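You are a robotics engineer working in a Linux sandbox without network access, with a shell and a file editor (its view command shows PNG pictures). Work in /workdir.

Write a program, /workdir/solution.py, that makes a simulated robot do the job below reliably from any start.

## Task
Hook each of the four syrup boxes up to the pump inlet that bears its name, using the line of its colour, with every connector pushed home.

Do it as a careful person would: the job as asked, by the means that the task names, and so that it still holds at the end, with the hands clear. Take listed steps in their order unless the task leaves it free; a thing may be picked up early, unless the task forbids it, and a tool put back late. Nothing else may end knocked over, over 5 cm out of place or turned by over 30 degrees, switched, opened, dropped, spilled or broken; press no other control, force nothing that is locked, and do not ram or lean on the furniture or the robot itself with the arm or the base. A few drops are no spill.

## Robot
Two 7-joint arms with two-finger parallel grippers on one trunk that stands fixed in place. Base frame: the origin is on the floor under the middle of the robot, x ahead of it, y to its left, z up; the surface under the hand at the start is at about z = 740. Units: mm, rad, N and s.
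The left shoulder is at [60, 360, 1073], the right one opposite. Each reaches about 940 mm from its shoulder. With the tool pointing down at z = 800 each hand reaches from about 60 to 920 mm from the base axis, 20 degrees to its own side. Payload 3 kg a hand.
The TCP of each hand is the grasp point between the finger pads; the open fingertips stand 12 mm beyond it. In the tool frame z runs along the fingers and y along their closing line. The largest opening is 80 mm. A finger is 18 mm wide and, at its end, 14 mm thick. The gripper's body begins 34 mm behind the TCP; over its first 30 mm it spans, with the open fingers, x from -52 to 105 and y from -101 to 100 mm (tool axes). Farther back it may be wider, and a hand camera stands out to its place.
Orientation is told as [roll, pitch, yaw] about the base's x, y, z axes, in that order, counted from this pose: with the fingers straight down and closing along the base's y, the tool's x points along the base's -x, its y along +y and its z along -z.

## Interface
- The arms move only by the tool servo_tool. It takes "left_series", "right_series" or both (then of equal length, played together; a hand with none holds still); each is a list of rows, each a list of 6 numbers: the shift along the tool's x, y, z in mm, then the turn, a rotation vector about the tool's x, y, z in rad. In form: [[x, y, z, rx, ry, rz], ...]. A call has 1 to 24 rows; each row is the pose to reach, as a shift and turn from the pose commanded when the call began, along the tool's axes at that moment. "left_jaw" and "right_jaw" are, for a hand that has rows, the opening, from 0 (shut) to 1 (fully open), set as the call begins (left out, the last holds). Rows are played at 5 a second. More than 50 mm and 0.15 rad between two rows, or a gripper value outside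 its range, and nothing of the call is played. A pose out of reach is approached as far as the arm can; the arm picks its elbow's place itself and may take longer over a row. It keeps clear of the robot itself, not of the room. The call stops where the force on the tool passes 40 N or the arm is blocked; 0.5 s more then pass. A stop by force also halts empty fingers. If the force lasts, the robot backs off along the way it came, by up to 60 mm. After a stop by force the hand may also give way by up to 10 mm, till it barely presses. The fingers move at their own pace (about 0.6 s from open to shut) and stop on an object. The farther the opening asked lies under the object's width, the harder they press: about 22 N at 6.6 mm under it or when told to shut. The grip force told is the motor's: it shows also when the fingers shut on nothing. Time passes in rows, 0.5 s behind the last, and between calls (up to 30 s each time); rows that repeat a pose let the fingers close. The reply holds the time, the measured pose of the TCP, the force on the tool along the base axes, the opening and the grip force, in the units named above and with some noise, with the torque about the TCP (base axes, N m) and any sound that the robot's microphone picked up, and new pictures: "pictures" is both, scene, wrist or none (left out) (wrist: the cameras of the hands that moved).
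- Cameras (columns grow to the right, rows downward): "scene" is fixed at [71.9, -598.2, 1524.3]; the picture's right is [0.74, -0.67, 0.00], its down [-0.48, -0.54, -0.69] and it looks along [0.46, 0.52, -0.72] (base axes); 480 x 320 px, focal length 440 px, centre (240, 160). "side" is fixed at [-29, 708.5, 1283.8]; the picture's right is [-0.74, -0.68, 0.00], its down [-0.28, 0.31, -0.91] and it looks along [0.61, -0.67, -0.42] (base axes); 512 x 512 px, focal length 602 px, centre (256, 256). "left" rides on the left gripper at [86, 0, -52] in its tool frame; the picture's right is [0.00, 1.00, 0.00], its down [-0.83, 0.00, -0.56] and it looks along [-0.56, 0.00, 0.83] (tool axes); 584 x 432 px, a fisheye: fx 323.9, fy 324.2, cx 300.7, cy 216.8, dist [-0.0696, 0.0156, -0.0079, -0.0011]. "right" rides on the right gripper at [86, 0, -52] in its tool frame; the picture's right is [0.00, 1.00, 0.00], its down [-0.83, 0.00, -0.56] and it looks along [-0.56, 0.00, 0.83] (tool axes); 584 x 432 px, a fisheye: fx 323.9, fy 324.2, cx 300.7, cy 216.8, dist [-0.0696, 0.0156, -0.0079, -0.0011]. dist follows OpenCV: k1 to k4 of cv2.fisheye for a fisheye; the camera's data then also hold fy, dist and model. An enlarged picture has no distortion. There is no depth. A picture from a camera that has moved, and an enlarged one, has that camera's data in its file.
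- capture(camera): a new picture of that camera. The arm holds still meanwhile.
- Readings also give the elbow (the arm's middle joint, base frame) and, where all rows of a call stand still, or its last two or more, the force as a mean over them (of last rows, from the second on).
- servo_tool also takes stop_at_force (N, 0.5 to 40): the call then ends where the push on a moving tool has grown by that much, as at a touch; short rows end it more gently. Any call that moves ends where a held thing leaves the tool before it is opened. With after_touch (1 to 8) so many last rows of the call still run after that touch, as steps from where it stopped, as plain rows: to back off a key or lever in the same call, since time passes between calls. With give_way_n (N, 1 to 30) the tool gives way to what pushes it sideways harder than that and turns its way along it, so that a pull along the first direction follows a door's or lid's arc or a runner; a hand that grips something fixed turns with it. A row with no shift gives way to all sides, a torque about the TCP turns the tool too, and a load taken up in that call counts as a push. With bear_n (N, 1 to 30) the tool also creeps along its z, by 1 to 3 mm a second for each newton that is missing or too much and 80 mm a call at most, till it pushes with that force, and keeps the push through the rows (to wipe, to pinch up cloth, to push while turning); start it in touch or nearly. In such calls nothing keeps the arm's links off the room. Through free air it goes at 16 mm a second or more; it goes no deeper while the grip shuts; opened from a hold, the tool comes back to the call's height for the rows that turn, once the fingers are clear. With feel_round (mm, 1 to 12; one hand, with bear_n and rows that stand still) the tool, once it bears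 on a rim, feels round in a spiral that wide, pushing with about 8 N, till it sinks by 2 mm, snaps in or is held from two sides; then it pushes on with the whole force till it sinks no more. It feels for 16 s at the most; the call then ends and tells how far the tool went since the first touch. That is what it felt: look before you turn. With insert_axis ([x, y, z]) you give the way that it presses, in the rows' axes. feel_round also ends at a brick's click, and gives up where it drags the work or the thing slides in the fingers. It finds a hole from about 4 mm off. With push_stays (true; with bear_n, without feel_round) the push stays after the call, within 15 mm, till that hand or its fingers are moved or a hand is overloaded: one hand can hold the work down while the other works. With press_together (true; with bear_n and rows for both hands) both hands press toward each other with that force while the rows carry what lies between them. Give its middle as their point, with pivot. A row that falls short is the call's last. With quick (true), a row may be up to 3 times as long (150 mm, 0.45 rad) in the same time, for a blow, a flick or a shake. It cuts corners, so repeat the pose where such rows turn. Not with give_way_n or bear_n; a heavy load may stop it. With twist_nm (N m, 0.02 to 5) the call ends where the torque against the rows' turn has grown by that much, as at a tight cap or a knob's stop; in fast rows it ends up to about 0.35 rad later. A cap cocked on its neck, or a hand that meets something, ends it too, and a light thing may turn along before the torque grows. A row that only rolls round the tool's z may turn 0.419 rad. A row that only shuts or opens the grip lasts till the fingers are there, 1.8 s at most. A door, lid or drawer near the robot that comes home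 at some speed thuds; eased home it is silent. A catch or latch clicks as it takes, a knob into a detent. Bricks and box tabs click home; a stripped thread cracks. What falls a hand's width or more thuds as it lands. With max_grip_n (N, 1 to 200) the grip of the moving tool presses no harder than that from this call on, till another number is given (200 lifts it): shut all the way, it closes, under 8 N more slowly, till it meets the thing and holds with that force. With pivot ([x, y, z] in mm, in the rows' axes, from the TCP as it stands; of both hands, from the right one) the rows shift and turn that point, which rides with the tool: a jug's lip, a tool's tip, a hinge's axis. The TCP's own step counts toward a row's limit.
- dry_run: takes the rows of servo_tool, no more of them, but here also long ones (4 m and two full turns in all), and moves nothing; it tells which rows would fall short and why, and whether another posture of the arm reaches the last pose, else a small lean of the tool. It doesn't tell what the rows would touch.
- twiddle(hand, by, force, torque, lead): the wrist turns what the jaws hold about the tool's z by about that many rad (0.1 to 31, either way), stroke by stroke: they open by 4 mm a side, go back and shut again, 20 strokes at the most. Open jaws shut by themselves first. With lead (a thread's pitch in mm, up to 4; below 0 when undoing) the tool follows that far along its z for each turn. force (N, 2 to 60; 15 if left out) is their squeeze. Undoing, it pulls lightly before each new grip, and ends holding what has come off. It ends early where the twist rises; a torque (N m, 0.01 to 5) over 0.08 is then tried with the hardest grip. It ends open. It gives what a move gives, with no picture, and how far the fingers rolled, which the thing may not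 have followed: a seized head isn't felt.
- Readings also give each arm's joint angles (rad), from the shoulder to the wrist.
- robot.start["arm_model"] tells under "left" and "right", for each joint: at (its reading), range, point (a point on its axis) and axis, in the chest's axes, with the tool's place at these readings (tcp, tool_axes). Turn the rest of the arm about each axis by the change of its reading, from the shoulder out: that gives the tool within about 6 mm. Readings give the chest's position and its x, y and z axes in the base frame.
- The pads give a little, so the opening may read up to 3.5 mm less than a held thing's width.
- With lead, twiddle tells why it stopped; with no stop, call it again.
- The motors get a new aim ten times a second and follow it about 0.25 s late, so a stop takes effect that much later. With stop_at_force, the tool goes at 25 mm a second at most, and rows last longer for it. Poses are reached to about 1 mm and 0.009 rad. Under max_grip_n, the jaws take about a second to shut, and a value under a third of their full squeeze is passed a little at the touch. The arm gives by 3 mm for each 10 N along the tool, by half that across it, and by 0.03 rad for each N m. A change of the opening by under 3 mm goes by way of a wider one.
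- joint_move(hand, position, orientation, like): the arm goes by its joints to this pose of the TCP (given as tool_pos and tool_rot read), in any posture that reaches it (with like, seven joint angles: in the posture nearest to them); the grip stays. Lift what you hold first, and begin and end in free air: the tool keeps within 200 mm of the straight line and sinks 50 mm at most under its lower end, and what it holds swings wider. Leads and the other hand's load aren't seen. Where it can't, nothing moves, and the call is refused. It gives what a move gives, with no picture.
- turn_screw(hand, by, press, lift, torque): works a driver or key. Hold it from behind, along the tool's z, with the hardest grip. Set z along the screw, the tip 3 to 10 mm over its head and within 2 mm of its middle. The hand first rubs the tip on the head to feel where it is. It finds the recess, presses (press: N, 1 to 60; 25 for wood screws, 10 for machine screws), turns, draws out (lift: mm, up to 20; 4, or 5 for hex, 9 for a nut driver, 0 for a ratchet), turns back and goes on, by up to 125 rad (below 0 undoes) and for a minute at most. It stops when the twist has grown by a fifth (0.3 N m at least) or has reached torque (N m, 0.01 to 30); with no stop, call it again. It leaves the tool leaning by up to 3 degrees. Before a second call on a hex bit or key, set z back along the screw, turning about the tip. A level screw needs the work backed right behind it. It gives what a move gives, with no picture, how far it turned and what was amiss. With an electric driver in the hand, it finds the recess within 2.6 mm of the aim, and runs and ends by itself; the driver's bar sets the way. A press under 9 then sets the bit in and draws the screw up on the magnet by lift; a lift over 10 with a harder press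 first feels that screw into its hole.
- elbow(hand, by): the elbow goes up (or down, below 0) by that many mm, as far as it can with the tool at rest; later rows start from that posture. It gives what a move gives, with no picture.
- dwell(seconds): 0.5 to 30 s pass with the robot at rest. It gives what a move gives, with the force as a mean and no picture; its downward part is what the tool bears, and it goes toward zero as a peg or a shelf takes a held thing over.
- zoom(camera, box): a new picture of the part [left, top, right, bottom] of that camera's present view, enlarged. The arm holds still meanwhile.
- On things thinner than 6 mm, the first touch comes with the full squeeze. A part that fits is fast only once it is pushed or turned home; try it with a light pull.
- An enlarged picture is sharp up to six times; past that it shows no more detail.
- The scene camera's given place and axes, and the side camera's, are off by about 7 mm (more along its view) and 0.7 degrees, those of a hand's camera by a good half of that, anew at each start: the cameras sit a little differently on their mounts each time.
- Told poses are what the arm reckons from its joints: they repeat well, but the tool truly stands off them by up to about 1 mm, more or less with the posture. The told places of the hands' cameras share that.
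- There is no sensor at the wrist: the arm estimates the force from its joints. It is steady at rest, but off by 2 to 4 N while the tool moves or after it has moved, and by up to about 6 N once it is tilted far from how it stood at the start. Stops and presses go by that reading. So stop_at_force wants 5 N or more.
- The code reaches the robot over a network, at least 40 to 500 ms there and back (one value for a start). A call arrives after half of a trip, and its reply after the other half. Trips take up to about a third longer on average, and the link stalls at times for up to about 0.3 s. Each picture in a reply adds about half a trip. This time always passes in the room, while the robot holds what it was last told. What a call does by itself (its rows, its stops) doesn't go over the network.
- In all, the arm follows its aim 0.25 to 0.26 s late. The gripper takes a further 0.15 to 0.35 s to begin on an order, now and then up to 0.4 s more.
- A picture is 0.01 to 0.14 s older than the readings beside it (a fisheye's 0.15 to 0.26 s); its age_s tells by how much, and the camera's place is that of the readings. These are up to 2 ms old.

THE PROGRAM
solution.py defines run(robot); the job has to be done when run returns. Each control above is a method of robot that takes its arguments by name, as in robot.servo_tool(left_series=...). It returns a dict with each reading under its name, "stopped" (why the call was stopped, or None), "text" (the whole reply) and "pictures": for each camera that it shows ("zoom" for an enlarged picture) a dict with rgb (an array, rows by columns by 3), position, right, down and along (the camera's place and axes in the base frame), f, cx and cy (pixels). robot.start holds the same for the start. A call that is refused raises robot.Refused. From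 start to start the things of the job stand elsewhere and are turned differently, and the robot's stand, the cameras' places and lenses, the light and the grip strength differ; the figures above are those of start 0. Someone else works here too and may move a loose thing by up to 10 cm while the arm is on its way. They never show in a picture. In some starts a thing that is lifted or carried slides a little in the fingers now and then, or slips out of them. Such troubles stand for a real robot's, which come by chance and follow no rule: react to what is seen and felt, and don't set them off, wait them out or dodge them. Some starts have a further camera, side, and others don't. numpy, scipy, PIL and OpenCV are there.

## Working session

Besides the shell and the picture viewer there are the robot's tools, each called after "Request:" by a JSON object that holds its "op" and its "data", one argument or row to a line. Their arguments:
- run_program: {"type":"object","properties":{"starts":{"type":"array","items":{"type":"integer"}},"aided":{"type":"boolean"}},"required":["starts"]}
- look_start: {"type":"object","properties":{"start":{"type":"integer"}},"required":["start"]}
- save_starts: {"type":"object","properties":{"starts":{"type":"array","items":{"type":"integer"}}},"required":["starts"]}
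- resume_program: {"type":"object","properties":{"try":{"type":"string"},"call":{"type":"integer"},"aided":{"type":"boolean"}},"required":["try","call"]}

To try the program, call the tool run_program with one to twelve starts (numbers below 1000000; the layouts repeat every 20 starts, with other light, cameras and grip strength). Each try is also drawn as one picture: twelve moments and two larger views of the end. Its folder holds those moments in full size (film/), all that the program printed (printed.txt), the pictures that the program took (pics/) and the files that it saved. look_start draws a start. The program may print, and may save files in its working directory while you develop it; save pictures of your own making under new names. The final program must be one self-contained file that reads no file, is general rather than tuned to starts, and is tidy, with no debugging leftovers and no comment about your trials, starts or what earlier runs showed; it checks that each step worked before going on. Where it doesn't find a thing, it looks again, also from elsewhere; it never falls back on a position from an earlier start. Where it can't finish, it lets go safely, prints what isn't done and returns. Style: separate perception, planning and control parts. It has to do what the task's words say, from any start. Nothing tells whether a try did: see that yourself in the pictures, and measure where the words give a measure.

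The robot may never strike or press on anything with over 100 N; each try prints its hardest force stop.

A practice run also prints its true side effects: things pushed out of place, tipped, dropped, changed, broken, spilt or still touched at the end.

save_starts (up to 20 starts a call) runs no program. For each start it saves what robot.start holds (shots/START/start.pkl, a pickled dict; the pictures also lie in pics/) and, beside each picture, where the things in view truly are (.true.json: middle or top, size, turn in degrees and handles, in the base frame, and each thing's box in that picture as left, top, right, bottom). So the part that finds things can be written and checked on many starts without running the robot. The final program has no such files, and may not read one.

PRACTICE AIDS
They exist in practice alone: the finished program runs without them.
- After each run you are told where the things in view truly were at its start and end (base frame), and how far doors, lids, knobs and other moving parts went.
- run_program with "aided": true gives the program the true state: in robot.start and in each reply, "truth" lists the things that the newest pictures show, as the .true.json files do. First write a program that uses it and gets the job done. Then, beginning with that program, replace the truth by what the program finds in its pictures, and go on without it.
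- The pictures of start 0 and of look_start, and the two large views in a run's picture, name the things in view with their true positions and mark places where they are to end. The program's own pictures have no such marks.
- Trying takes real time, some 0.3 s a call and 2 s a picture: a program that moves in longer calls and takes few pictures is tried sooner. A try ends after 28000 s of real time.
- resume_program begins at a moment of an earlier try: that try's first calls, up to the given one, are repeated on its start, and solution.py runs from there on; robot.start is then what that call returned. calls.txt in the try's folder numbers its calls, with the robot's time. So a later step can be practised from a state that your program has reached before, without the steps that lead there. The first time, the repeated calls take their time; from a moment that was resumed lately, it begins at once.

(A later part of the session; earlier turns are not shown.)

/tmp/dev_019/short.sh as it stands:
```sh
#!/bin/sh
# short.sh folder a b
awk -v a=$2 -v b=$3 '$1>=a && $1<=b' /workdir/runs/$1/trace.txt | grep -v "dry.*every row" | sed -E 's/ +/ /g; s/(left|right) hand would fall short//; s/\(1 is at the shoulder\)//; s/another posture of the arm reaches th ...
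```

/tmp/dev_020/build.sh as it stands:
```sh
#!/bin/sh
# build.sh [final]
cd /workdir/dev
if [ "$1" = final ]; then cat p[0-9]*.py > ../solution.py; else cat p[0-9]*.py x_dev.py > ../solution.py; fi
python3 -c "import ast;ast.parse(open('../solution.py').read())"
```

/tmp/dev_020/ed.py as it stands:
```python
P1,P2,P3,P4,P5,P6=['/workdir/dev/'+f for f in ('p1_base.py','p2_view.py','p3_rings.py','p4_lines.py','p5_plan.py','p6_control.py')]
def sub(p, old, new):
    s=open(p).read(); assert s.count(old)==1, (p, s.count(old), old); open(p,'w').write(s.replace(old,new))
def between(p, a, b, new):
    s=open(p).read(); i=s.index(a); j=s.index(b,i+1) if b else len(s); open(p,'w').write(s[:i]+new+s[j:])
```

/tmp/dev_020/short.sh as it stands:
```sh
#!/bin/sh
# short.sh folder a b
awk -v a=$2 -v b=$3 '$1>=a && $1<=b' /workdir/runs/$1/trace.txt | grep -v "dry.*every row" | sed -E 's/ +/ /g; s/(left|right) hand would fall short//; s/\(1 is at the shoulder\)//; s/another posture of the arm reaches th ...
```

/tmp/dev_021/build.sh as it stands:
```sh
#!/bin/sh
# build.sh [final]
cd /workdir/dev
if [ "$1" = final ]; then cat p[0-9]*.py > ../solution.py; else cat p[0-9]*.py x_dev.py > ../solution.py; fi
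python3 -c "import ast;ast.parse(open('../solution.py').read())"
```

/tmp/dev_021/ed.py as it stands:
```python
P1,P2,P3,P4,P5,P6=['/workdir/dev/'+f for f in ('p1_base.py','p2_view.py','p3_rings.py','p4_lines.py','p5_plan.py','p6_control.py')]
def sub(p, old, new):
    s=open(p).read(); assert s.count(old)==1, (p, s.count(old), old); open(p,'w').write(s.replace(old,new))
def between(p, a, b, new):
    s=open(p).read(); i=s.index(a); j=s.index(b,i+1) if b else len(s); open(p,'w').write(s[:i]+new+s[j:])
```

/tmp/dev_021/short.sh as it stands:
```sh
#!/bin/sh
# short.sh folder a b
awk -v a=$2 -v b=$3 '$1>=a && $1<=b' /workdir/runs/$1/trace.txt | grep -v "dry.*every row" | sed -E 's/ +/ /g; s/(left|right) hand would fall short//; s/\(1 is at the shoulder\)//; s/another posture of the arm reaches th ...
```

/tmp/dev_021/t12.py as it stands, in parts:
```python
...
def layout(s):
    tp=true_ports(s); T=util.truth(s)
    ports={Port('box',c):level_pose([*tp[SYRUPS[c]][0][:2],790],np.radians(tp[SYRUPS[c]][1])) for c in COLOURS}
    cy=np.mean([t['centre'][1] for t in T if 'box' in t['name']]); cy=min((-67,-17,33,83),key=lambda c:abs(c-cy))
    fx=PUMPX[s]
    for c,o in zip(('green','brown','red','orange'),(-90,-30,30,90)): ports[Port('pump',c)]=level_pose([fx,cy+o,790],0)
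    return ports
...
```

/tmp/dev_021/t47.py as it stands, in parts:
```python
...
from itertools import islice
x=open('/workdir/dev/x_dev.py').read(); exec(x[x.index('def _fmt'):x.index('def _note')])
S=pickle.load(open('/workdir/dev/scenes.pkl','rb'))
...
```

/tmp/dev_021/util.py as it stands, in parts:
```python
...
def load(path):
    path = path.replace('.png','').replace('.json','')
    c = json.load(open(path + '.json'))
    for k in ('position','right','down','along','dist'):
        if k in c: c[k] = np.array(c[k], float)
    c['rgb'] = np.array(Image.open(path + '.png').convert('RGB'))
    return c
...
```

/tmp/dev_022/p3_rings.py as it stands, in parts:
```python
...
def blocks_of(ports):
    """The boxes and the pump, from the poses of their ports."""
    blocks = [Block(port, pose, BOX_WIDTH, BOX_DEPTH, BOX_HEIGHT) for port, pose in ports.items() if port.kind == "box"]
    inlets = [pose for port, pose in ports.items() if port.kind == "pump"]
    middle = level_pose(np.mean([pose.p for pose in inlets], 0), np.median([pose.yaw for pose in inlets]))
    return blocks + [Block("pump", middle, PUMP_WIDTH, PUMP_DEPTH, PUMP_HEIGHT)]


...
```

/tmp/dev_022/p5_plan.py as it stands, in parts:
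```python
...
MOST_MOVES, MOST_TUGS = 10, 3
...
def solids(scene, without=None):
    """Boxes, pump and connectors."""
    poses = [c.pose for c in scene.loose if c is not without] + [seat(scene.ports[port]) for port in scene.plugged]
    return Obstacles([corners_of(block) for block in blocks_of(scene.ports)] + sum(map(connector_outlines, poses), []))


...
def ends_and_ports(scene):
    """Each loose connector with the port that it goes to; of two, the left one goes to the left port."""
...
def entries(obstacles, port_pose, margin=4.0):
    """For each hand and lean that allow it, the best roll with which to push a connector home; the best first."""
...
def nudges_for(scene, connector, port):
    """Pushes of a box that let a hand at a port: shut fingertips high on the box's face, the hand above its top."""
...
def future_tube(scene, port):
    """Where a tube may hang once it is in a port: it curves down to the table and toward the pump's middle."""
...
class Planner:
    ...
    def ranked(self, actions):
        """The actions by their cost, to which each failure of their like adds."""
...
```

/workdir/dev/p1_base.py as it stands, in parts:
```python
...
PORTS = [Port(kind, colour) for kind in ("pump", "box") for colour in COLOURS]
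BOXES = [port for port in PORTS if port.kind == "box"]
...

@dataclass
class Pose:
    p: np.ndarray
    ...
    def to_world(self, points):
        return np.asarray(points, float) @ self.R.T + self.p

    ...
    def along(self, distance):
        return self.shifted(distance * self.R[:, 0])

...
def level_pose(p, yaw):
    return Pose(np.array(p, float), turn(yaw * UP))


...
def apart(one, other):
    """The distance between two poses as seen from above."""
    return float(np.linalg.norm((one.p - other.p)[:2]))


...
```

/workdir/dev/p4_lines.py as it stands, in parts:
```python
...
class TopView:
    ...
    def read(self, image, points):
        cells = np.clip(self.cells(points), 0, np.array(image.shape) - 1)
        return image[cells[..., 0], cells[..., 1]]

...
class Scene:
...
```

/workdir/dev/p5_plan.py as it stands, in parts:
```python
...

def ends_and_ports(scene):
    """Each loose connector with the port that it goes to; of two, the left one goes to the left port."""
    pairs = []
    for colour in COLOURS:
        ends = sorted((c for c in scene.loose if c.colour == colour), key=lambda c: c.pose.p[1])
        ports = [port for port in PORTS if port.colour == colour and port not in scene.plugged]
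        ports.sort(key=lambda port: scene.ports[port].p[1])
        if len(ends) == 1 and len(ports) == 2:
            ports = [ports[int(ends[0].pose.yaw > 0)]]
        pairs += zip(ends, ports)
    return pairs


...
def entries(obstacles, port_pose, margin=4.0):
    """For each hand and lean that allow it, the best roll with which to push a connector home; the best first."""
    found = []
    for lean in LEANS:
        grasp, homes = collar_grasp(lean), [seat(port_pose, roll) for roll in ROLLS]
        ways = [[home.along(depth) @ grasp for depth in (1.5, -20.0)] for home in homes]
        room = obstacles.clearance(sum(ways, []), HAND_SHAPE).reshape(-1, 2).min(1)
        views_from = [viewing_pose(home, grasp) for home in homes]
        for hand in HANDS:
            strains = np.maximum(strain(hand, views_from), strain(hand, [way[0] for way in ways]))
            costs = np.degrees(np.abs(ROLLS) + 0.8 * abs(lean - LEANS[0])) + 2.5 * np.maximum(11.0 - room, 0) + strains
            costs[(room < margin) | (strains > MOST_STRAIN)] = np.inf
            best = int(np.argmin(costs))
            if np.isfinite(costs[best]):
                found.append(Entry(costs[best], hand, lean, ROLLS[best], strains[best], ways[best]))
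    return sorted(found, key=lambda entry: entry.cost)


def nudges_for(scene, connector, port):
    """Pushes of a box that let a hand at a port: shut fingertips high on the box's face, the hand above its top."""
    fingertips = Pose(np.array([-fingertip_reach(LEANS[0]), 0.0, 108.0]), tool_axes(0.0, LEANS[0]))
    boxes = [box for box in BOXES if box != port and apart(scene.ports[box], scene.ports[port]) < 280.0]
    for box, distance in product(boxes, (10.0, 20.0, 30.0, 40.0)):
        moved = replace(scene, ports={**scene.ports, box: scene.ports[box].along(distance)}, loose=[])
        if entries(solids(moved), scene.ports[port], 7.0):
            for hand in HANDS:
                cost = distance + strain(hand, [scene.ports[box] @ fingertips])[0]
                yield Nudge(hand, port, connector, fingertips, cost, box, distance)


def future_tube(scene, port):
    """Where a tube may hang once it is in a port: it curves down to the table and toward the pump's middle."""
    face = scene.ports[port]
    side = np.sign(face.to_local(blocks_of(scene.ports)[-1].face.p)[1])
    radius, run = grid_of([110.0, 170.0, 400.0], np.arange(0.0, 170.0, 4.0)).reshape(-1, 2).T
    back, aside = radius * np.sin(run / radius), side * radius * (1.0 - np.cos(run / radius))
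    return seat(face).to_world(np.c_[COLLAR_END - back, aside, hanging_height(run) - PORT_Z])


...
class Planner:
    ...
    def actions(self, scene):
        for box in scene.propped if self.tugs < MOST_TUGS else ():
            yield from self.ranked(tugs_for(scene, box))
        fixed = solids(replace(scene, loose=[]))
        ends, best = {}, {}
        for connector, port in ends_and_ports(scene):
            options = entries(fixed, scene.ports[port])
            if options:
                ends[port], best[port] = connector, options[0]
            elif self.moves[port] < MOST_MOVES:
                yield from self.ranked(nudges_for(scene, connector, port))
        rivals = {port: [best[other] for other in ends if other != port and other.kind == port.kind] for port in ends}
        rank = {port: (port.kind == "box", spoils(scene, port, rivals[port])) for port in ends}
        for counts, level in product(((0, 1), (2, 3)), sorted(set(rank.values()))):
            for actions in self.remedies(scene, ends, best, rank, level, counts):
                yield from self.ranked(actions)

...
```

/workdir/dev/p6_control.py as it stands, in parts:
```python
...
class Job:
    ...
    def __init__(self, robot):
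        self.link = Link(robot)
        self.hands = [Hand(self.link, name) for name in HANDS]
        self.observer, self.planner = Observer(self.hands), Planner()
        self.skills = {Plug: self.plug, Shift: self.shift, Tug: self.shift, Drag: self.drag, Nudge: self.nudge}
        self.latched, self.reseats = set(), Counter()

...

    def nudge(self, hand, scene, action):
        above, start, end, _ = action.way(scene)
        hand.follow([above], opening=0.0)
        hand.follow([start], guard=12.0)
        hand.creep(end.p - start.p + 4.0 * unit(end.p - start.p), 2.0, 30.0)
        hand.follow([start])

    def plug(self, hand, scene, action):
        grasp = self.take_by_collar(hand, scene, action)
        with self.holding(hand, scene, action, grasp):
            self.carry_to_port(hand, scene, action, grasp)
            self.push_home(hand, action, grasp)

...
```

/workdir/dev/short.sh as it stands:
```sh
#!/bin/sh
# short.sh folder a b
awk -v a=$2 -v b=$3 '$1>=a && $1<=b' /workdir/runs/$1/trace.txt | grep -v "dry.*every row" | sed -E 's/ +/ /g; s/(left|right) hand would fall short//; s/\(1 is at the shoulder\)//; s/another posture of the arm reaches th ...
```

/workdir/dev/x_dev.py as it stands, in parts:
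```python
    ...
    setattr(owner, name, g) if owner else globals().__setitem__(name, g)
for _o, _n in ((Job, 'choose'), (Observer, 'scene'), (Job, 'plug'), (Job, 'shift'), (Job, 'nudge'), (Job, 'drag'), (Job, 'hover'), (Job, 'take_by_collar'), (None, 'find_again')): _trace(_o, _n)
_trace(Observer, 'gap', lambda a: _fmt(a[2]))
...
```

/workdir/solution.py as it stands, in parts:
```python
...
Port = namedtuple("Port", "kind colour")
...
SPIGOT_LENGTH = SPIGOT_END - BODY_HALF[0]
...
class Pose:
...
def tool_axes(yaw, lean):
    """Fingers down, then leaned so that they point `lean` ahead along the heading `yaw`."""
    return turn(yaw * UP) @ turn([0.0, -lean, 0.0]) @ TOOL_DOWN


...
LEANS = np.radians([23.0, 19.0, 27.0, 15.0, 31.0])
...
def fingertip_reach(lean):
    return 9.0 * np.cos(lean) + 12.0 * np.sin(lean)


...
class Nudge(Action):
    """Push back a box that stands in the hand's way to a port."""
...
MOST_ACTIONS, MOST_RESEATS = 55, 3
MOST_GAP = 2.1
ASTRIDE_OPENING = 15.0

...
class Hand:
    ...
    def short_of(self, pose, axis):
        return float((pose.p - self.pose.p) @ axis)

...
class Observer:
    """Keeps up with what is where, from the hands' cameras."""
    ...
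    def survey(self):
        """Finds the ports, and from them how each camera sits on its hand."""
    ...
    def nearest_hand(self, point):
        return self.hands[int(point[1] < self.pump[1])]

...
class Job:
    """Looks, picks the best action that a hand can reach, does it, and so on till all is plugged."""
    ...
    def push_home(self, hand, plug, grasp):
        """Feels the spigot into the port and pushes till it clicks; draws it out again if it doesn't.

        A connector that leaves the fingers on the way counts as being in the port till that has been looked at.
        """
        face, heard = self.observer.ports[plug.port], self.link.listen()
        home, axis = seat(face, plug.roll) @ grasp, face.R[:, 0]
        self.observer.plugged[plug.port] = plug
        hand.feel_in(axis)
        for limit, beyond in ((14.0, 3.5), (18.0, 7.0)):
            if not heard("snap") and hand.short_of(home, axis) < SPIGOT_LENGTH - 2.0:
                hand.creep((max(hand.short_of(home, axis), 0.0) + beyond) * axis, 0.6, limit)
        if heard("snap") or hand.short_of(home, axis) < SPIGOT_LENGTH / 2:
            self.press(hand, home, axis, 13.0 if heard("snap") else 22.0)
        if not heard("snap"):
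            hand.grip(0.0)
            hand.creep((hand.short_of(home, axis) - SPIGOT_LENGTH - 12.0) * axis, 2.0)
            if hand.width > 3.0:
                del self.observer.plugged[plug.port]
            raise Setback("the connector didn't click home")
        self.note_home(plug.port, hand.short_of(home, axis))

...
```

```bash
cd /workdir/dev; ./short.sh 026_start86 114 133 150; ./short.sh 026_start86 404 431 170
```

```text
114 zoom {'camera': 'right', 'box': [247, 31, 348, 131]} TRUE brown [614. 3. 791.] y0
114 gap pump:brown -> 6.16
115 joint r t239 n0 {'hand': 'right'} p [ 438.4 -266.4 1126.2] r [-0.1 7.9 0.3] F [ 1.1 -1.2 -1.2] w 80.0 
116 servo r t241 n4 {'jaw': 1.0} p [ 438.6 -266.1 1126.3] r [-0.1 7.9 -0.2] F [ 1. -0.3 -0.5] w 80.0 
117 joint r t242 n0 {'hand': 'right'} p [ 416. -620.5 1137.9] r [ 0.1 0.1 -0.1] F [ 0.6 0.2 -0.2] w 80.0 
118 servo r t244 n4 {'jaw': 1.0} p [ 416.4 -620. 1137.8] r [-0.1 0.2 -0.1] F [ 0.8 -0.2 -0.3] w 80.0 
120 servo l t266 n14 {'saf': 12.0} p [574.5 2.8 826.2] r [ -0.1 -22.9 0.2] F [ 1.7 -1.6 -0.7] w 80.0 
121 servo l t268 n3 {'jaw': 0.28} p [574.5 2.9 826. ] r [ -0.1 -22.9 0.2] F [-0.1 -0.2 0.7] w 21.8 
122 servo l t270 n4 {'saf': 8.0} p [575. 4. 795.6] r [ -0.2 -22.8 -0.2] F [ 1.6 -1.4 0.1] w 21.8 
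123 servo l t272 n3 {'jaw': 0.19} p [575. 4. 795.6] r [ -0.1 -22.8 -0.2] F [ 0.8 -1.7 -0.8] w 14.8 
124 servo l t273 n1 {'saf': 8.0} p [573.5 3.6 795.8] r [ -0.1 -22.8 -0.3] F [ 1.3 -2.8 1.7] w 14.8 
125 servo l t277 n24 {'saf': 15.0} p [586.4 3.5 795.5] r [ 0.1 -22.6 -0.1] F [-1.2 -0.9 1.7] w 14.8 STOP row 21 
126 servo l t279 n3 {'jaw': 0.0} p [586.2 3.8 795.6] r [ -0.1 -23.1 -0.2] F [-0.4 -2.7 3.4] w 8.8 
126 push_home P(619.9 3.9 790.0 y-0.1) tool P(591.2 3.9 795.6 y179.9 p-23.0 r180)
127 servo l t285 n3 {'bear_n': 13.0, 'feel_round': 8.0} p [590.3 3.1 796.6] r [ 0.7 -22.5 -0.2] F [ 1. -2.1 0.8] w 8.8 HEARD snap STOP row 3 : it sank
128 servo l t288 n3 {'jaw': 0.19} p [590.8 3. 796.9] r [ 0.8 -22.6 0.1] F [1.6 0.5 0.1] w 20.8 
129 servo l t289 n2 {'saf': 8.0} p [587.7 2.7 794.3] r [ -0.1 -22.9 -0.2] F [ 2.5 -2.3 2.2] w 14.8 STOP row 2 : the held thing left the tool; the comm
130 servo l t293 n14 {'saf': 13.0} p [590. 2.1 794.6] r [ 0. -22.5 -0.3] F [-2.3 -1. -0.4] w 14.8 STOP row 14 
131 servo l t294 n3 {'jaw': 0.28} p [590.1 2.5 794.7] r [ -0.2 -22.9 -0.2] F [-2.1 -1.1 1. ] w 21.8 
132 servo l t296 n5 {'saf': 15.0} p [585.7 2.8 825.4] r [ -0.2 -23. -0.2] F [ 1.4 -2.9 1.8] w 21.8 
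132 reseat -> None
404 servo l t884 n10 {'jaw': 1.0} p [663.8 392.3 986.6] r [-0.1 15.3 14.7] F [ 1.6 -2.4 0.7] w 80.0 
405 zoom {'camera': 'left', 'box': [220, 32, 379, 191]} TRUE red [593. 375. 751.] y16
405 find_again -> Connector(red P(592.0 375.2 751.0 y16.1))
407 servo l t886 n7 p [564.4 367.3 984.9] r [ -0.1 -27.3 16.5] F [ 1. -0.6 1. ] w 80.0 
408 servo l t894 n7 {'saf': 15.0} p [562.9 367.2 836.6] r [ -0.1 -27.1 16. ] F [ 0.7 -1.6 1.6] w 80.0 
409 zoom {'camera': 'left', 'box': [210, 95, 382, 268]} TRUE red [593. 375. 751.] y16
409 hover -> P(591.5 375.0 751.0 y16.2)
410 servo l t897 n2 {'saf': 12.0, 'jaw': 0.28} p [558.3 365. 787.2] r [ 0.1 -27. 15.9] F [ 0.6 -2.5 1.8] w 21.8 
411 servo l t898 n2 {'saf': 12.0} p [558.6 365.2 778.8] r [ 0.1 -26.9 16.4] F [ 2.2 -2.1 1. ] w 21.8 
412 servo l t899 n3 {'saf': 8.0} p [559. 365.2 756.4] r [ 0.2 -26.9 16. ] F [ 1.1 -1.1 0.9] w 21.8 
413 servo l t901 n3 {'jaw': 0.19} p [558.9 365.2 756.8] r [ 0.1 -26.9 15.9] F [ 1.9 -1.7 1.5] w 14.8 
414 servo l t902 n6 {'saf': 8.0} p [564.7 367.2 756.7] r [ 0.2 -26.8 15.9] F [-4.9 -1.1 0.9] w 14.8 
415 servo l t904 n3 {'jaw': 0.0} p [564.6 366.7 756.7] r [ 0.1 -26.6 15.8] F [-6.4 -4.5 2. ] w 9.0 
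415 take_by_collar -> P(-29.3 0.0 5.7 y180.0 p-27.0 r180)
417 servo l t921 n18 {'saf': 12.0} p [534.4 382.5 856.4] r [-27.8 -24.6 39.9] F [ 1.6 -1.7 0.6] w 8.5 
418 zoom {'camera': 'left', 'box': [222, 169, 371, 319]} TRUE red [563. 391. 844.] y36
419 servo l t925 n2 {'saf': 12.0} p [554.6 359.6 794.6] r [-27.8 -24.5 40. ] F [ 3.3 -2.1 1.1] w 8.5 
420 servo l t926 n1 {'saf': 12.0} p [561.1 363.3 795.1] r [-27.5 -23.9 39.8] F [ 0.6 -1.6 1.5] w 8.5 
420 push_home P(605.2 383.3 790.0 y27.5 p0.0 r-25) tool P(578.2 371.9 795.1 y-140.3 p-24.3 r-152)
421 servo l t940 n3 {'bear_n': 13.0, 'feel_round': 8.0} p [593.1 385.3 800.6] r [-28.8 -24.3 40.3] F [ 0.2 -1.3 1.5] w 8.8 STOP row 3 : it sank and bears again, or is hel
422 servo l t942 n6 {'saf': 14.0} p [593.3 385.2 800.5] r [-28.7 -24.3 40.3] F [-7.4 -5.9 2.3] w 8.8 
423 servo l t945 n12 {'saf': 18.0} p [598.1 387.6 801. ] r [-28.7 -24.5 40.3] F [-12. -7.7 3.8] w 8.8 
424 servo l t947 n3 {'jaw': 0.19} p [597.9 387.5 801.1] r [-28.9 -24.3 40.4] F [ 1.9 -1.8 1.1] w 14.8 
425 servo l t948 n4 {'saf': 8.0} p [598.4 387.7 800.9] r [-28.9 -24.8 40.4] F [ 1.2 -2.3 2.2] w 14.8 STOP row 2 
426 servo l t951 n12 {'saf': 22.0} p [601.6 390.2 801.1] r [-29.1 -25.8 40.8] F [-9.6 -8.1 3.8] w 14.8 
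427 servo l t952 n3 {'jaw': 0.0} p [601.5 390.2 801.1] r [-29.1 -25.8 40.7] F [-7.2 -8.9 2.7] w 0.0 
428 servo l t958 n24 p [555.3 365.6 801.9] r [-28.9 -24.5 40.4] F [ 2.2 -0.8 1.6] w 0.0 
429 servo l t960 n3 {'jaw': 0.28} p [555.2 365.6 801.9] r [-28.9 -24.5 40.4] F [ 2.8 -2.3 1.5] w 22.0 
430 servo l t962 n5 {'saf': 15.0} p [544.4 374.7 828.7] r [-28.9 -24.5 40.4] F [ 2.6 -0.9 -0.4] w 22.0 
430 plug SETBACK the connector didn't click home
```

```bash
cd /workdir/dev; cat > t66.py <<'EOF'
import re,glob,numpy as np
rows=[]
for f in sorted(glob.glob('/workdir/runs/02[0-26]_*/trace.txt')):
    L=open(f).read().split('\n')
    for i,l in enumerate(L):
        m=re.search(r'push_home P\(([-\d.]+) ([-\d.]+) ([-\d.]+) y([-\d.]+).* tool P\(([-\d.]+) ([-\d.]+) ([-\d.]+)',l)
        if not m: continue
        v=list(map(float,m.groups())); ax=np.array([np.cos(np.radians(v[3])),np.sin(np.radians(v[3])),0]); home=np.array(v[4:])
        j=i+1; seq=[]; snap=None
        while j<len(L) and not re.search(r'(plug|reseat) +(->|SETBACK)',L[j]):
            p=re.search(r' p \[([^\]]+)\]',L[j])
            if p and ('feel_round' in L[j] or seq):
                d=home-np.array(p.group(1).split(),float); seq.append((round(d@ax,1),round(-d[2],1)))
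                if 'HEARD snap' in L[j] and snap is None: snap=len(seq)-1
            j+=1
        if seq: rows.append((f.split('/')[-2],l.split()[0],snap,seq))
ok=[r for r in rows if r[2] is not None]
print(len(rows),len(ok))
print('missing before snap call',np.percentile([r[3][r[2]-1][0] for r in ok if r[2]>0],[0,1,5,50,95,100]))
print('missing at snap',np.percentile([r[3][r[2]][0] for r in ok],[0,1,5,50,95,100]))
for r in rows:
    if r[2] is None: print(r[0],r[1],r[3][:4])
EOF
python3 t66.py
```

```text
314 303
missing before snap call [-0.1   -0.     1.7    4.05   5.745  9.7  ]
missing at snap [-3.9 -1.  -0.4  1.3  2.7  9.5]
020_start77 585 [(np.float64(8.5), np.float64(1.7)), (np.float64(8.0), np.float64(1.6)), (np.float64(7.9), np.float64(1.4)), (np.float64(7.9), np.float64(1.5))]
021_start81 117 [(np.float64(2.2), np.float64(-2.3)), (np.float64(2.0), np.float64(-2.4)), (np.float64(0.2), np.float64(-3.2)), (np.float64(-0.0), np.float64(-3.6))]
021_start81 162 [(np.float64(8.7), np.float64(-2.6)), (np.float64(8.6), np.float64(-2.9)), (np.float64(8.5), np.float64(-2.5)), (np.float64(8.5), np.float64(-1.5))]
021_start97 268 [(np.float64(9.3), np.float64(-2.7)), (np.float64(9.1), np.float64(-2.8)), (np.float64(8.9), np.float64(-3.4)), (np.float64(8.9), np.float64(-3.4))]
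022_start106 86 [(np.float64(4.7), np.float64(5.6)), (np.float64(4.5), np.float64(5.6)), (np.float64(3.7), np.float64(5.5)), (np.float64(4.1), np.float64(5.6))]
022_start106 217 [(np.float64(10.1), np.float64(10.7)), (np.float64(10.0), np.float64(10.7)), (np.float64(9.6), np.float64(10.0)), (np.float64(9.7), np.float64(10.7))]
022_start106 255 [(np.float64(4.9), np.float64(3.0)), (np.float64(4.1), np.float64(3.2)), (np.float64(2.8), np.float64(1.6)), (np.float64(3.4), np.float64(2.1))]
022_start106 298 [(np.float64(3.3), np.float64(-0.9)), (np.float64(3.2), np.float64(-1.2)), (np.float64(2.7), np.float64(-2.1)), (np.float64(3.1), np.float64(-2.2))]
022_start106 415 [(np.float64(7.9), np.float64(1.8)), (np.float64(6.7), np.float64(0.1)), (np.float64(5.6), np.float64(-0.9)), (np.float64(5.7), np.float64(-0.1))]
022_start106 675 [(np.float64(10.8), np.float64(0.1)), (np.float64(6.9), np.float64(-0.5)), (np.float64(3.8), np.float64(-2.8)), (np.float64(3.9), np.float64(-2.6))]
026_start86 420 [(np.float64(-19.4), np.float64(5.5)), (np.float64(-19.5), np.float64(5.4)), (np.float64(-24.9), np.float64(5.9)), (np.float64(-24.7), np.float64(6.0))]
```

```bash
cd /workdir/dev; python3 - <<'EOF'
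exec(open('/workdir/dev/ed.py').read())
sub(P6,'''            if not heard("snap") and hand.short_of(home, axis) < SPIGOT_LENGTH - 2.0:
''','''            if not heard("snap") and -MOST_OVERRUN < hand.short_of(home, axis) < SPIGOT_LENGTH - 2.0:
''')
sub(P6,'''        if heard("snap") or hand.short_of(home, axis) < SPIGOT_LENGTH / 2:
''','''        if heard("snap") or -MOST_OVERRUN < hand.short_of(home, axis) < SPIGOT_LENGTH / 2:
''')
sub(P6,"MOST_GAP = 2.1\n","MOST_GAP, MOST_OVERRUN = 2.1, 6.0\n")
EOF
cat > x67.py <<'EOF'

def _nudges(robot):
    job = Job(robot); job.observer.survey()
    for box in (Port('box', 'green'), Port('box', 'orange')):
        scene = job.observer.scene(Observer.LOOKOUTS[0])
        fingertips = Pose(np.array([-fingertip_reach(LEANS[0]), 0.0, 108.0]), tool_axes(0.0, LEANS[0]))
        name = job.observer.nearest_hand(scene.ports[box].p).name
        act = Nudge(name, Port('pump', 'red'), scene.loose[0], fingertips, 0.0, box, 20.0)
        job.planner.actions = lambda scene: [act]
        print(job.act(), scene.ports[box].p, job.observer.scene(Observer.LOOKOUTS[0]).ports[box].p)
_run = _nudges
EOF
cat p[0-9]*.py x_dev.py x67.py > ../solution.py
```

```text
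(no output)
```

Request:
{"op": "run_program", "data": {
  "starts": [2,9],
  "aided": true
}}

```text
start 2: the program ran to its end; ended at 104 s after 66 calls; force stops 2, the hardest at 40 N; side effects: none; picture: runs/027_start2/film.png
truly, at the start (base frame, mm): orange syrup line middle [370.0, 41.0, 744.0]; orange connector middle [422.0, 331.0, 751.0], turned -10.0 degrees; orange connector middle [320.0, -250.0, 751.0], turned 170.0 degrees; red syrup line middle [369.0, -96.0, 746.0]; red connector middle [364.0, 199.0, 751.0], turned 0.0 degrees; red connector middle [366.0, -391.0, 751.0], turned -180.0 degrees; brown syrup line middle [446.0, -153.0, 746.0]; brown connector middle [431.0, 140.0, 751.0], turned 3.0 degrees; brown connector middle [468.0, -445.0, 751.0], turned -178.0 degrees; green syrup line middle [452.0, -109.0, 746.0]; green connector middle [502.0, 180.0, 751.0], turned -9.0 degrees; green connector middle [409.0, -399.0, 751.0], turned 171.0 degrees; lime syrup box middle [638.0, 165.0, 835.0], turned -88.0 degrees; orange syrup box middle [616.0, -266.0, 835.0], turned -103.0 degrees; tea syrup box middle [643.0, -468.0, 835.0], turned -124.0 degrees; cola syrup box middle [640.0, 309.0, 835.0], turned -83.0 degrees
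truly, at the end (base frame, mm): orange syrup line middle [370.0, 41.0, 744.0]; orange connector middle [422.0, 331.0, 751.0], turned -10.0 degrees; orange connector middle [320.0, -250.0, 751.0], turned 170.0 degrees; red syrup line middle [369.0, -96.0, 746.0]; red connector middle [364.0, 199.0, 751.0], turned 0.0 degrees; red connector middle [366.0, -391.0, 751.0], turned -180.0 degrees; brown syrup line middle [446.0, -153.0, 746.0]; brown connector middle [431.0, 140.0, 751.0], turned 3.0 degrees; brown connector middle [468.0, -445.0, 751.0], turned -178.0 degrees; green syrup line middle [452.0, -109.0, 746.0]; green connector middle [502.0, 180.0, 751.0], turned -9.0 degrees; green connector middle [409.0, -399.0, 751.0], turned 171.0 degrees; orange syrup box middle [616.0, -266.0, 835.0], turned -103.0 degrees; lime syrup box middle [639.0, 165.0, 835.0], turned -88.0 degrees; cola syrup box middle [640.0, 309.0, 835.0], turned -83.0 degrees; tea syrup box middle [643.0, -468.0, 835.0], turned -124.0 degrees
True [552.1 160.5 790. ] [552.1 160.5 790. ]
True [ 532.1 -247.2  790. ] [ 532.1 -247.2  790. ]

start 9: the program ran to its end; ended at 120 s after 72 calls; force stops 1, the hardest at 40 N; side effects: none; picture: runs/027_start9/film.png
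truly, at the start (base frame, mm): orange syrup line middle [393.0, -159.0, 745.0]; orange connector middle [343.0, 122.0, 751.0], turned 28.0 degrees; orange connector middle [397.0, -453.0, 751.0], turned -179.0 degrees; red syrup line middle [399.0, 14.0, 746.0]; red connector middle [369.0, 307.0, 751.0], turned 1.0 degrees; red connector middle [441.0, -277.0, 751.0], turned -172.0 degrees; brown syrup line middle [547.0, -60.0, 744.0]; brown connector middle [488.0, 230.0, 751.0], turned 9.0 degrees; brown connector middle [583.0, -353.0, 751.0], turned -171.0 degrees; green syrup line middle [499.0, -98.0, 746.0]; green connector middle [546.0, 179.0, 751.0], turned 8.0 degrees; green connector middle [523.0, -368.0, 751.0], turned -146.0 degrees; lime syrup box middle [662.0, 140.0, 835.0], turned -92.0 degrees; cola syrup box middle [698.0, 322.0, 835.0], turned -74.0 degrees; orange syrup box middle [709.0, -288.0, 835.0], turned -104.0 degrees; tea syrup box middle [720.0, -432.0, 835.0], turned -90.0 degrees
truly, at the end (base frame, mm): orange syrup line middle [393.0, -159.0, 745.0]; orange connector middle [343.0, 122.0, 751.0], turned 28.0 degrees; orange connector middle [397.0, -453.0, 751.0], turned -179.0 degrees; red syrup line middle [399.0, 14.0, 746.0]; red connector middle [369.0, 307.0, 751.0], turned 1.0 degrees; red connector middle [441.0, -277.0, 751.0], turned -172.0 degrees; brown syrup line middle [547.0, -60.0, 744.0]; brown connector middle [488.0, 230.0, 751.0], turned 9.0 degrees; brown connector middle [583.0, -353.0, 751.0], turned -171.0 degrees; green syrup line middle [499.0, -98.0, 746.0]; green connector middle [546.0, 179.0, 751.0], turned 8.0 degrees; green connector middle [523.0, -368.0, 751.0], turned -146.0 degrees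; lime syrup box middle [682.0, 140.0, 835.0], turned -92.0 degrees; cola syrup box middle [698.0, 322.0, 835.0], turned -74.0 degrees; orange syrup box middle [711.0, -288.0, 835.0], turned -104.0 degrees; tea syrup box middle [720.0, -432.0, 835.0], turned -90.0 degrees
True [577.6 142.6 790. ] [598.1 142.  790. ]
True [ 625.4 -268.   790. ] [ 625.4 -268.   790. ]
```

```bash
cd /workdir/dev; grep -E "STOP|nudge" ../runs/027_start2/trace.txt ../runs/027_start9/trace.txt | cut -c1-260; cat t12.py | head -30; cat scenes.py | head -30
```

```text
../runs/027_start2/trace.txt: 40   servo l t69 n20 {'stop_at_force': 30.0} p [540.7 158.7 896.9] r [ -0.2 -23.    1.6] F [-0.5  1.5  0.4] w 0.0  STOP stopped in row 13 (left hand): the force on the tool passed its limit at 40 N (the readings are from after the
../runs/027_start2/trace.txt: 41 nudge  -> None
../runs/027_start2/trace.txt: 57   servo r t92 n20 {'stop_at_force': 30.0} p [ 520.1 -244.5  897. ] r [  0.2 -23.  -12.7] F [ 0.  -1.2 -0.2] w 0.0  STOP stopped in row 10 (right hand): the force on the tool passed its limit at 40 N (the readings are from after
../runs/027_start2/trace.txt: 58 nudge  -> None
../runs/027_start9/trace.txt: 41 nudge  -> None
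../runs/027_start9/trace.txt: 63   servo r t108 n20 {'stop_at_force': 30.0} p [ 615.3 -264.   897.7] r [  0.3 -22.5 -13.2] F [-2.1  1.3  0.8] w 0.0  STOP stopped in row 13 (right hand): the force on the tool passed its limit at 40 N (the readings are from afte
../runs/027_start9/trace.txt: 64 nudge  -> None
from t_common import *
import os
def layout(s):
    tp=true_ports(s); T=util.truth(s)
    ports={Port('box',c):level_pose([*tp[SYRUPS[c]][0][:2],790],np.radians(tp[SYRUPS[c]][1])) for c in COLOURS}
    cy=np.mean([t['centre'][1] for t in T if 'box' in t['name']]); cy=min((-67,-17,33,83),key=lambda c:abs(c-cy))
    fx=PUMPX[s]
    for c,o in zip(('green','brown','red','orange'),(-90,-30,30,90)): ports[Port('pump',c)]=level_pose([fx,cy+o,790],0)
    return ports
if os.path.exists('pumpx.pkl'): PUMPX=pickle.load(open('pumpx.pkl','rb'))
else:
    PUMPX={}
    for s in range(20):
        st=pickle.load(open(f'/workdir/shots/{s}/start.pkl','rb')); xs=[]
        for cam in ('left','right','side'):
            v=View(st['pictures'][cam],tool_of(st,cam if cam!='side' else 'left'))
            if cam=='side': v.past_hand=lambda p:np.ones(p.shape[:-1],bool)
            xs+=[r.pose.p[0] for r in find_rings(v) if r.backing[0]<1.6*r.backing[2] and r.rgb.max()>1.4*r.rgb.min()]
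        bx=np.mean([p[0][0] for p in true_ports(s).values()])
        PUMPX[s]=min((535,585,635,685),key=lambda x:abs(x-(np.median(xs) if xs else bx+25))); print(s,np.round(xs),round(bx),PUMPX[s])
    pickle.dump(PUMPX,open('pumpx.pkl','wb'))
if __name__=='__main__':
  def tool(port,lean,roll,flip=False):
    g=collar_grasp(np.radians(lean))
    if flip: g=Pose(g.p,g.R@turn(np.pi*UP))
    return seat(port).along(1.5)@Pose(np.zeros(3),turn([np.radians(roll),0,0]))@g
  OPT={'A':[(31,0,0)],'B20':[(31,r,0) for r in (-20,-10,0,10,20)],'B30':[(31,r,0) for r in (-30,-20,-10,0,10,20,30)],'B40':[(l,r,0) for l in (24,31) for r in (-40,-30,-20,-10,0,10,20,30,40)],'D45':[(45,0,1)],'D50':[(50,0,1)],'D50r':[(50,r,1) for r in (-20,-10,0,10,20)]}
  for s in range(20):
    ports=layout(s); cache={}
    def obst(box,d):
# builds scenes.pkl: (folder, call, ports, plugged, loose, tubes, area) from runs' traces and pictures
exec(open('/workdir/dev/t_common.py').read())
class H:
    def __init__(s,n): s.name=n
out=[]
for f in sys.argv[1:]:
    V=run_views(f); hands=[H('left'),H('right')]; ob=Observer(hands); last=None
    for l in open(f'/workdir/runs/{f}/trace.txt'):
        w=l.split()
        if len(w)<2: continue
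        if w[1]=='ports': ob.ports={Port(k,c): level_pose([float(x),float(y),790],np.radians(float(a))) for k,c,x,y,a in re.findall(r'(\w+):(\w+) P\((\S+) (\S+) \S+ y(\S+) ',l)}
        if w[1]=='choose':
            m=re.search(r'(pump|box):(\w+) ',l); last=Port(*m.groups()) if m else None
        if w[1]=='plug' and w[2]=='->': ob.plugged[last]=None
        if w[1]=='scene':
            c=int(w[0]); ks=[k for k in V if k<=c and V[k][1].dist is not None]
            views={h:V[max(k for k in ks if V[k][0]==h.name and V[k][1].camera.p[2]>1150)][1] for h in hands}
            xs, outward = ob.pump[0] + np.arange(-TABLE_BEFORE_PUMP, 100.0), np.arange(-70.0, TABLE_BESIDE_PUMP)
            tops={h:TopView(v,xs,np.sort(ob.pump[1]+SIDE[h.name]*outward),blocks_of(ob.ports)) for h,v in views.items()}
            loose=[(k,float(x),float(y),np.radians(float(a))) for k,x,y,a in re.findall(r'(\w+) (-?\d+) (-?\d+) y(-?\d+)',l)]
            if ob.area is None:
                pl=np.array([e[1:3] for e in loose]+[p.p[:2] for p in ob.ports.values()]); ob.area=np.array([pl.min(0)-[0,60],pl.max(0)+[0,60]])
            out.append((f,c,{tuple(k):(v.p,v.yaw) for k,v in ob.ports.items()},[tuple(p) for p in ob.plugged],loose,{k:ob.tube(k,tops).astype(np.float32) for k in COLOURS},ob.area))
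    print(f,len(out))
pickle.dump(out,open('/workdir/dev/scenes.pkl','wb'))
```

View /workdir/runs/027_start2/film.png

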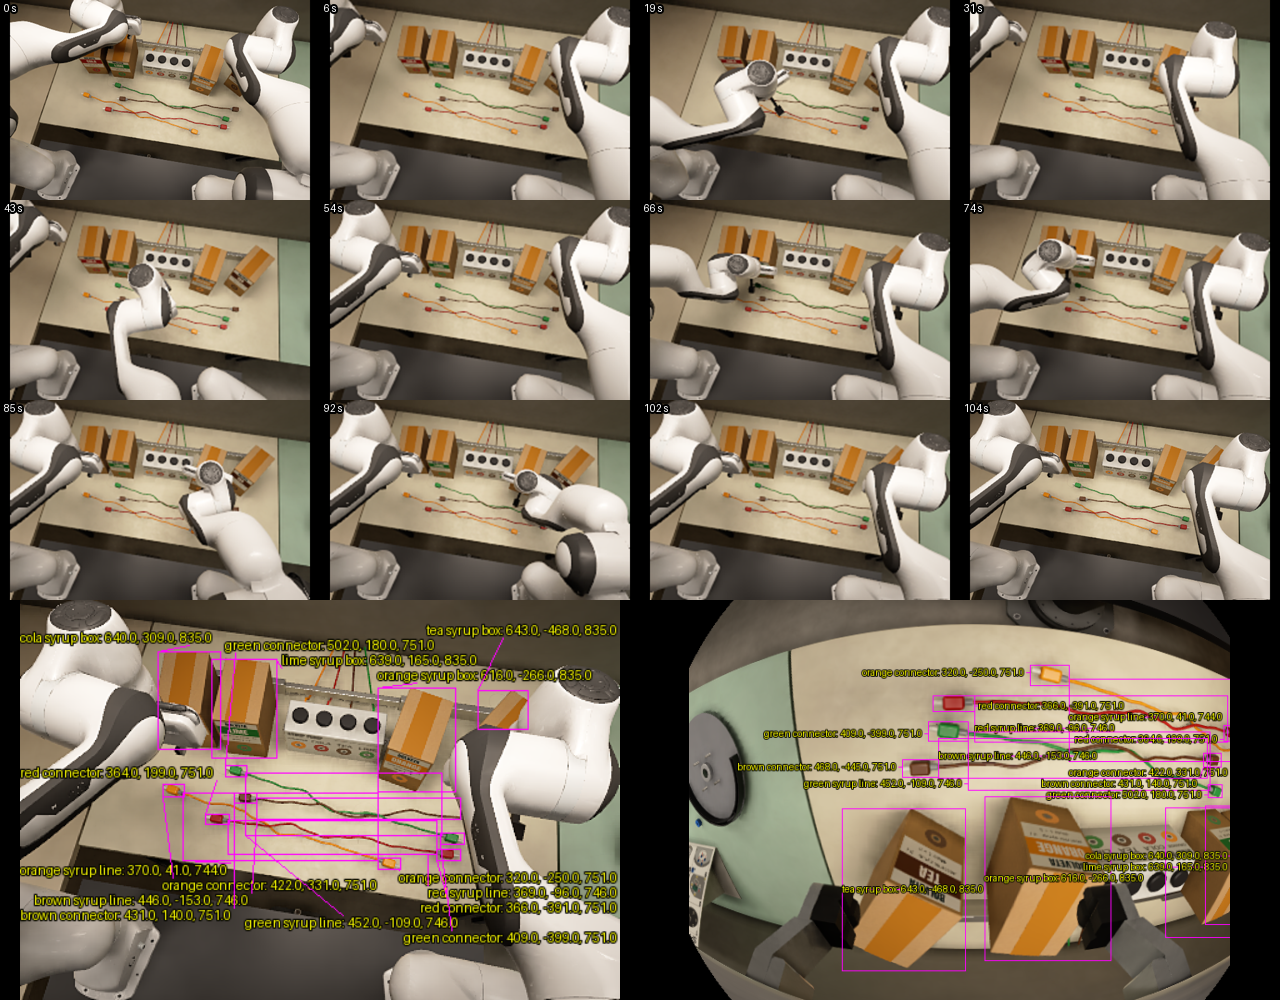

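```bash
cd /workdir/dev; cat > t68.py <<'EOF'
from t12 import *
rel={b:[] for b in BOXES}; pumps=[]
for s in range(20):
    P=layout(s); pump=blocks_of(P)[-1].face.p; pumps.append(pump)
    for b in BOXES: rel[b].append(np.r_[(P[b].along(85).p-pump)[:2],np.degrees(P[b].yaw)])
for b in BOXES:
    a=np.array(rel[b]); print(b,'min',a.min(0),'max',a.max(0),'sd',a.std(0))
print(np.array([np.r_[[rel[b][s] for b in BOXES]].ravel() for s in range(20)]).round(0))
def room(P,port):
    sc=Scene(P,set(),[],[],{},None); ob=solids(sc)
    for m in (12,8,6,4,2,0,-3,-6):
        if entries(ob,P[port],m): return m
    return -9
print([min(room(layout(s),p) for p in PORTS) for s in range(20)])
pickle.dump((rel,pumps),open('/workdir/view/rel.pkl','wb'))
EOF
python3 t68.py
```

```text
Port(kind='box', colour='green') min [ 25. 197. -12.] max [ 85. 232.  11.] sd [17.44  9.35  6.63]
Port(kind='box', colour='brown') min [  11. -413.  -34.] max [  85. -343.    9.] sd [21.2  17.77 11.62]
Port(kind='box', colour='red') min [  9. 353.  -1.] max [ 85. 400.  28.] sd [18.63 15.12  9.09]
Port(kind='box', colour='orange') min [  31. -225.  -14.] max [  85. -196.   16.] sd [15.74  8.87  7.29]
[[  40.  205.   10.   71. -344.    2.   78.  377.    2.   38. -196.   -1.]
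 [  75.  208.   -4.   72. -384.  -24.   65.  354.   -1.   50. -209.  -10.]
 [  53.  232.    2.   58. -401.  -34.   55.  376.    7.   31. -199.  -13.]
 [  45.  212.   -9.   24. -375.   -7.   64.  377.    6.   45. -199.   -1.]
 [  74.  213.   -4.   11. -343.    2.    9.  353.   -1.   76. -208.    4.]
 [  25.  228.    8.   85. -365.    0.   50.  391.   15.   80. -225.    5.]
 [  55.  197.   -4.   63. -413.  -32.   59.  397.   28.   55. -209.   16.]
 [  45.  216.   -5.   60. -356.   -8.   67.  368.    0.   33. -201.   -4.]
 [  44.  203.    0.   84. -362.    3.   80.  372.    1.   44. -217.   -2.]
 [  27.  207.   -2.   85. -365.    0.   63.  389.   16.   74. -221.  -14.]
 [  77.  221.    9.   67. -365.    6.   61.  400.   18.   62. -205.    4.]
 [  85.  225.    0.   75. -364.   -3.   68.  362.    8.   85. -225.    0.]
 [  74.  221.    4.   78. -367.    2.   39.  391.   28.   68. -214.   -8.]
 [  64.  203.    0.   79. -356.    6.   83.  353.    1.   68. -211.   -5.]
 [  65.  207.    3.   84. -356.   -3.   24.  400.   22.   35. -205.   -4.]
 [  64.  221.    9.   72. -387.   -9.   73.  388.   10.   52. -223.    7.]
 [  29.  210.   11.   63. -352.    9.   85.  365.    0.   66. -201.    4.]
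 [  49.  210.  -12.   20. -358.   -1.   75.  392.   14.   69. -209.    1.]
 [  36.  203.   -8.   60. -360.   -1.   62.  379.   11.   55. -205.  -12.]
 [  59.  222.    7.   77. -346.   -3.   69.  368.    5.   54. -200.   -4.]]
[6, 12, 8, 12, 12, 12, 12, 4, 12, 12, 12, 12, 12, 12, 8, 12, 8, 12, 12, 12]
```

```bash
cd /workdir/dev; cat > t69.py <<'EOF'
from t12 import *
rel,pumps=pickle.load(open('/workdir/view/rel.pkl','rb'))
rng=np.random.default_rng(1)
G,Br,R_,O=BOXES
inner=np.vstack([rel[G],np.array(rel[O])*[1,-1,-1]]); outer=np.vstack([rel[R_],np.array(rel[Br])*[1,-1,-1]])
def poly(p): return p.to_world([[0,-55,0],[170,-55,0],[170,55,0],[0,55,0]])[:,:2].astype(np.float32)
def sample():
    pump=pumps[rng.integers(20)]; P={}
    for c,o in zip(('green','brown','red','orange'),(-90,-30,30,90)): P[Port('pump',c)]=level_pose(pump+[0,o,0],0)
    for side,(bi,bo) in ((1,(G,R_)),(-1,(O,Br))):
        while True:
            for b,pool in ((bi,inner),(bo,outer)):
                v=np.array([pool[rng.integers(40)][0]+rng.normal()*4,*(pool[rng.integers(40)][1:]+rng.normal(size=2)*[3,1.5])])*[1,side,side]
                P[b]=level_pose(pump+[v[0],v[1],0],np.radians(v[2])).along(-85)
            pp=level_pose(pump,0).to_world([[0,-125,0],[120,-125,0],[120,125,0],[0,125,0]])[:,:2].astype(np.float32)
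            if cv2.intersectConvexConvex(poly(P[bi]),poly(P[bo]))[0]<=0 and cv2.intersectConvexConvex(poly(P[bi]),pp)[0]<=0: break
    return P
def room(ob,P,port):
    for m in (12,8,6,4,2,0,-2,-4):
        if entries(ob,P[port],m): return m
    return -9
if __name__=='__main__':
  C=Counter(); out=[]
  for k in range(300):
    P=sample(); ob=solids(Scene(P,set(),[],[],{},None)); r={p:room(ob,P,p) for p in PORTS}; m=min(r.values()); C[m]+=1
    if m<4: p=min(r,key=r.get); print(m,p,P[p].p.round(), [np.r_[P[b].p[:2]-P[p].p[:2],np.degrees(P[b].yaw)].round().tolist() for b in BOXES if b!=p and apart(P[b],P[p])<230])
  print(sorted(C.items()))
  P=layout(7); ob=solids(Scene(P,set(),[],[],{},None)); print({p:room(ob,P,p) for p in PORTS}, P[PORTS[0]].p)
EOF
time python3 t69.py
```

```text
2 Port(kind='pump', colour='orange') [585.  23. 790.] [[-67.0, 108.0, 4.0]]
0 Port(kind='box', colour='red') [575. 276. 790.] [[-41.0, -143.0, 8.0]]
-9 Port(kind='box', colour='brown') [ 527. -414.  790.] [[-44.0, 108.0, 8.0]]
-9 Port(kind='box', colour='red') [536. 380. 790.] [[-59.0, -131.0, 8.0]]
-9 Port(kind='box', colour='brown') [ 681. -370.  790.] [[-52.0, 143.0, -4.0]]
-9 Port(kind='box', colour='brown') [ 633. -361.  790.] [[-42.0, 118.0, 2.0]]
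-9 Port(kind='pump', colour='green') [535. -57. 790.] [[-63.0, -97.0, -6.0]]
2 Port(kind='pump', colour='green') [ 635. -157.  790.] [[-55.0, -102.0, -6.0]]
-9 Port(kind='box', colour='red') [637. 280. 790.] [[-52.0, -115.0, -14.0]]
-2 Port(kind='box', colour='red') [542. 398. 790.] [[-38.0, -128.0, -5.0]]
-2 Port(kind='box', colour='green') [519. 262. 790.] [[-53.0, 119.0, 0.0]]
2 Port(kind='box', colour='brown') [ 664. -271.  790.] [[-32.0, 136.0, 6.0]]
0 Port(kind='pump', colour='orange') [635.  23. 790.] [[-57.0, 104.0, 1.0]]
0 Port(kind='box', colour='orange') [ 535. -204.  790.] [[-68.0, -115.0, 2.0]]
2 Port(kind='pump', colour='orange') [635.  73. 790.] [[-54.0, 102.0, 5.0]]
2 Port(kind='box', colour='red') [695. 433. 790.] [[-62.0, -142.0, 1.0]]
0 Port(kind='box', colour='brown') [ 628. -323.  790.] [[-48.0, 139.0, -4.0]]
0 Port(kind='pump', colour='orange') [535. 123. 790.] [[-54.0, 103.0, -1.0]]
-2 Port(kind='box', colour='brown') [ 591. -423.  790.] [[-35.0, 140.0, -3.0]]
0 Port(kind='box', colour='brown') [ 641. -370.  790.] [[-30.0, 140.0, -7.0]]
2 Port(kind='pump', colour='orange') [635. 173. 790.] [[-63.0, 107.0, -1.0]]
2 Port(kind='box', colour='red') [587. 386. 790.] [[-63.0, -141.0, -6.0]]
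2 Port(kind='box', colour='red') [598. 374. 790.] [[-38.0, -127.0, -6.0]]
[(-9, 6), (-2, 3), (0, 6), (2, 8), (4, 7), (6, 12), (8, 30), (12, 228)]
{Port(kind='pump', colour='green'): 4, Port(kind='pump', colour='brown'): 12, Port(kind='pump', colour='red'): 12, Port(kind='pump', colour='orange'): 12, Port(kind='box', colour='green'): 12, Port(kind='box', colour='brown'): 12, Port(kind='box', colour='red'): 12, Port(kind='box', colour='orange'): 12} [635.  -7. 790.]
real	0m34.355s
user	0m34.008s
sys	0m0.516s
```

```bash
cd /workdir/dev; python3 - <<'EOF'
exec(open('/workdir/dev/ed.py').read())
between(P5,'@dataclass\nclass Nudge(Action):','def ends_and_ports(scene):','')
between(P5,'def nudges_for(','def future_tube(','')
sub(P5,'''            elif self.moves[port] < MOST_MOVES:
                yield from self.ranked(nudges_for(scene, connector, port))
''','')
sub(P5,'''    """For each hand and lean that allow it, the best roll with which to push a connector home; the best first."""
''','''    """For each hand and lean that allow it, the best roll with which to push a connector home; the best first.

    Where none keeps the margin to the things around, it makes do with less.
    """
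''')
sub(P5,'''    return sorted(found, key=lambda entry: entry.cost)
''','''    if not found and margin > 0.0:
        return entries(obstacles, port_pose, margin - 3.0)
    return sorted(found, key=lambda entry: entry.cost)
''')
between(P6,'    def nudge(self','    def plug(self','')
sub(P6,', Nudge: self.nudge}','}')
sub('/workdir/dev/x_dev.py',"(Job, 'nudge'), ",'')
EOF
grep -n -i nudge p*.py x_dev.py; ./build.sh; grep -n "BOXES\|replace(" p*.py | head -20; cat t47.py | head -20
```

```text
p1_base.py:24:BOXES = [port for port in PORTS if port.kind == "box"]
p5_plan.py:370:                    yield Tug(**vars(replace(shift, cost=cost)), stroke=stroke)
p5_plan.py:420:    options = entries(solids(replace(scene, loose=[])), scene.ports[port])
p5_plan.py:480:        fixed = solids(replace(scene, loose=[]))
p6_control.py:232:        for port in BOXES:
p6_control.py:579:            self.reseat(hand, replace(scene, plugged=scene.plugged - {port}), plug)
exec(open('/workdir/dev/t_common.py').read())
from itertools import islice
x=open('/workdir/dev/x_dev.py').read(); exec(x[x.index('def _fmt'):x.index('def _note')])
S=pickle.load(open('/workdir/dev/scenes.pkl','rb'))
def mk(e):
    f,c,ports,pl,loose,tubes,area=e
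    return Scene({Port(*k):level_pose(*v) for k,v in ports.items()},{Port(*p) for p in pl},[],[Connector(k,level_pose([x,y,LYING_Z],a)) for k,x,y,a in loose],{k:v.astype(float) for k,v in tubes.items()},area)
if __name__=='__main__':
  for a in sys.argv[2:]:
    s,c=a.split(':')
    for e in ([e for e in S if e[0].endswith(s)] if c=='all' else [min((e for e in S if e[0].endswith(s)),key=lambda e:abs(e[1]-int(c)))]):
        t=time.time(); acts=list(islice(Planner().actions(mk(e)),int(sys.argv[1])))
        print(e[0][-2:],e[1],'%.1fs'%(time.time()-t),*['\n    '*(len(acts)>1)+_fmt(a) for a in acts])
```

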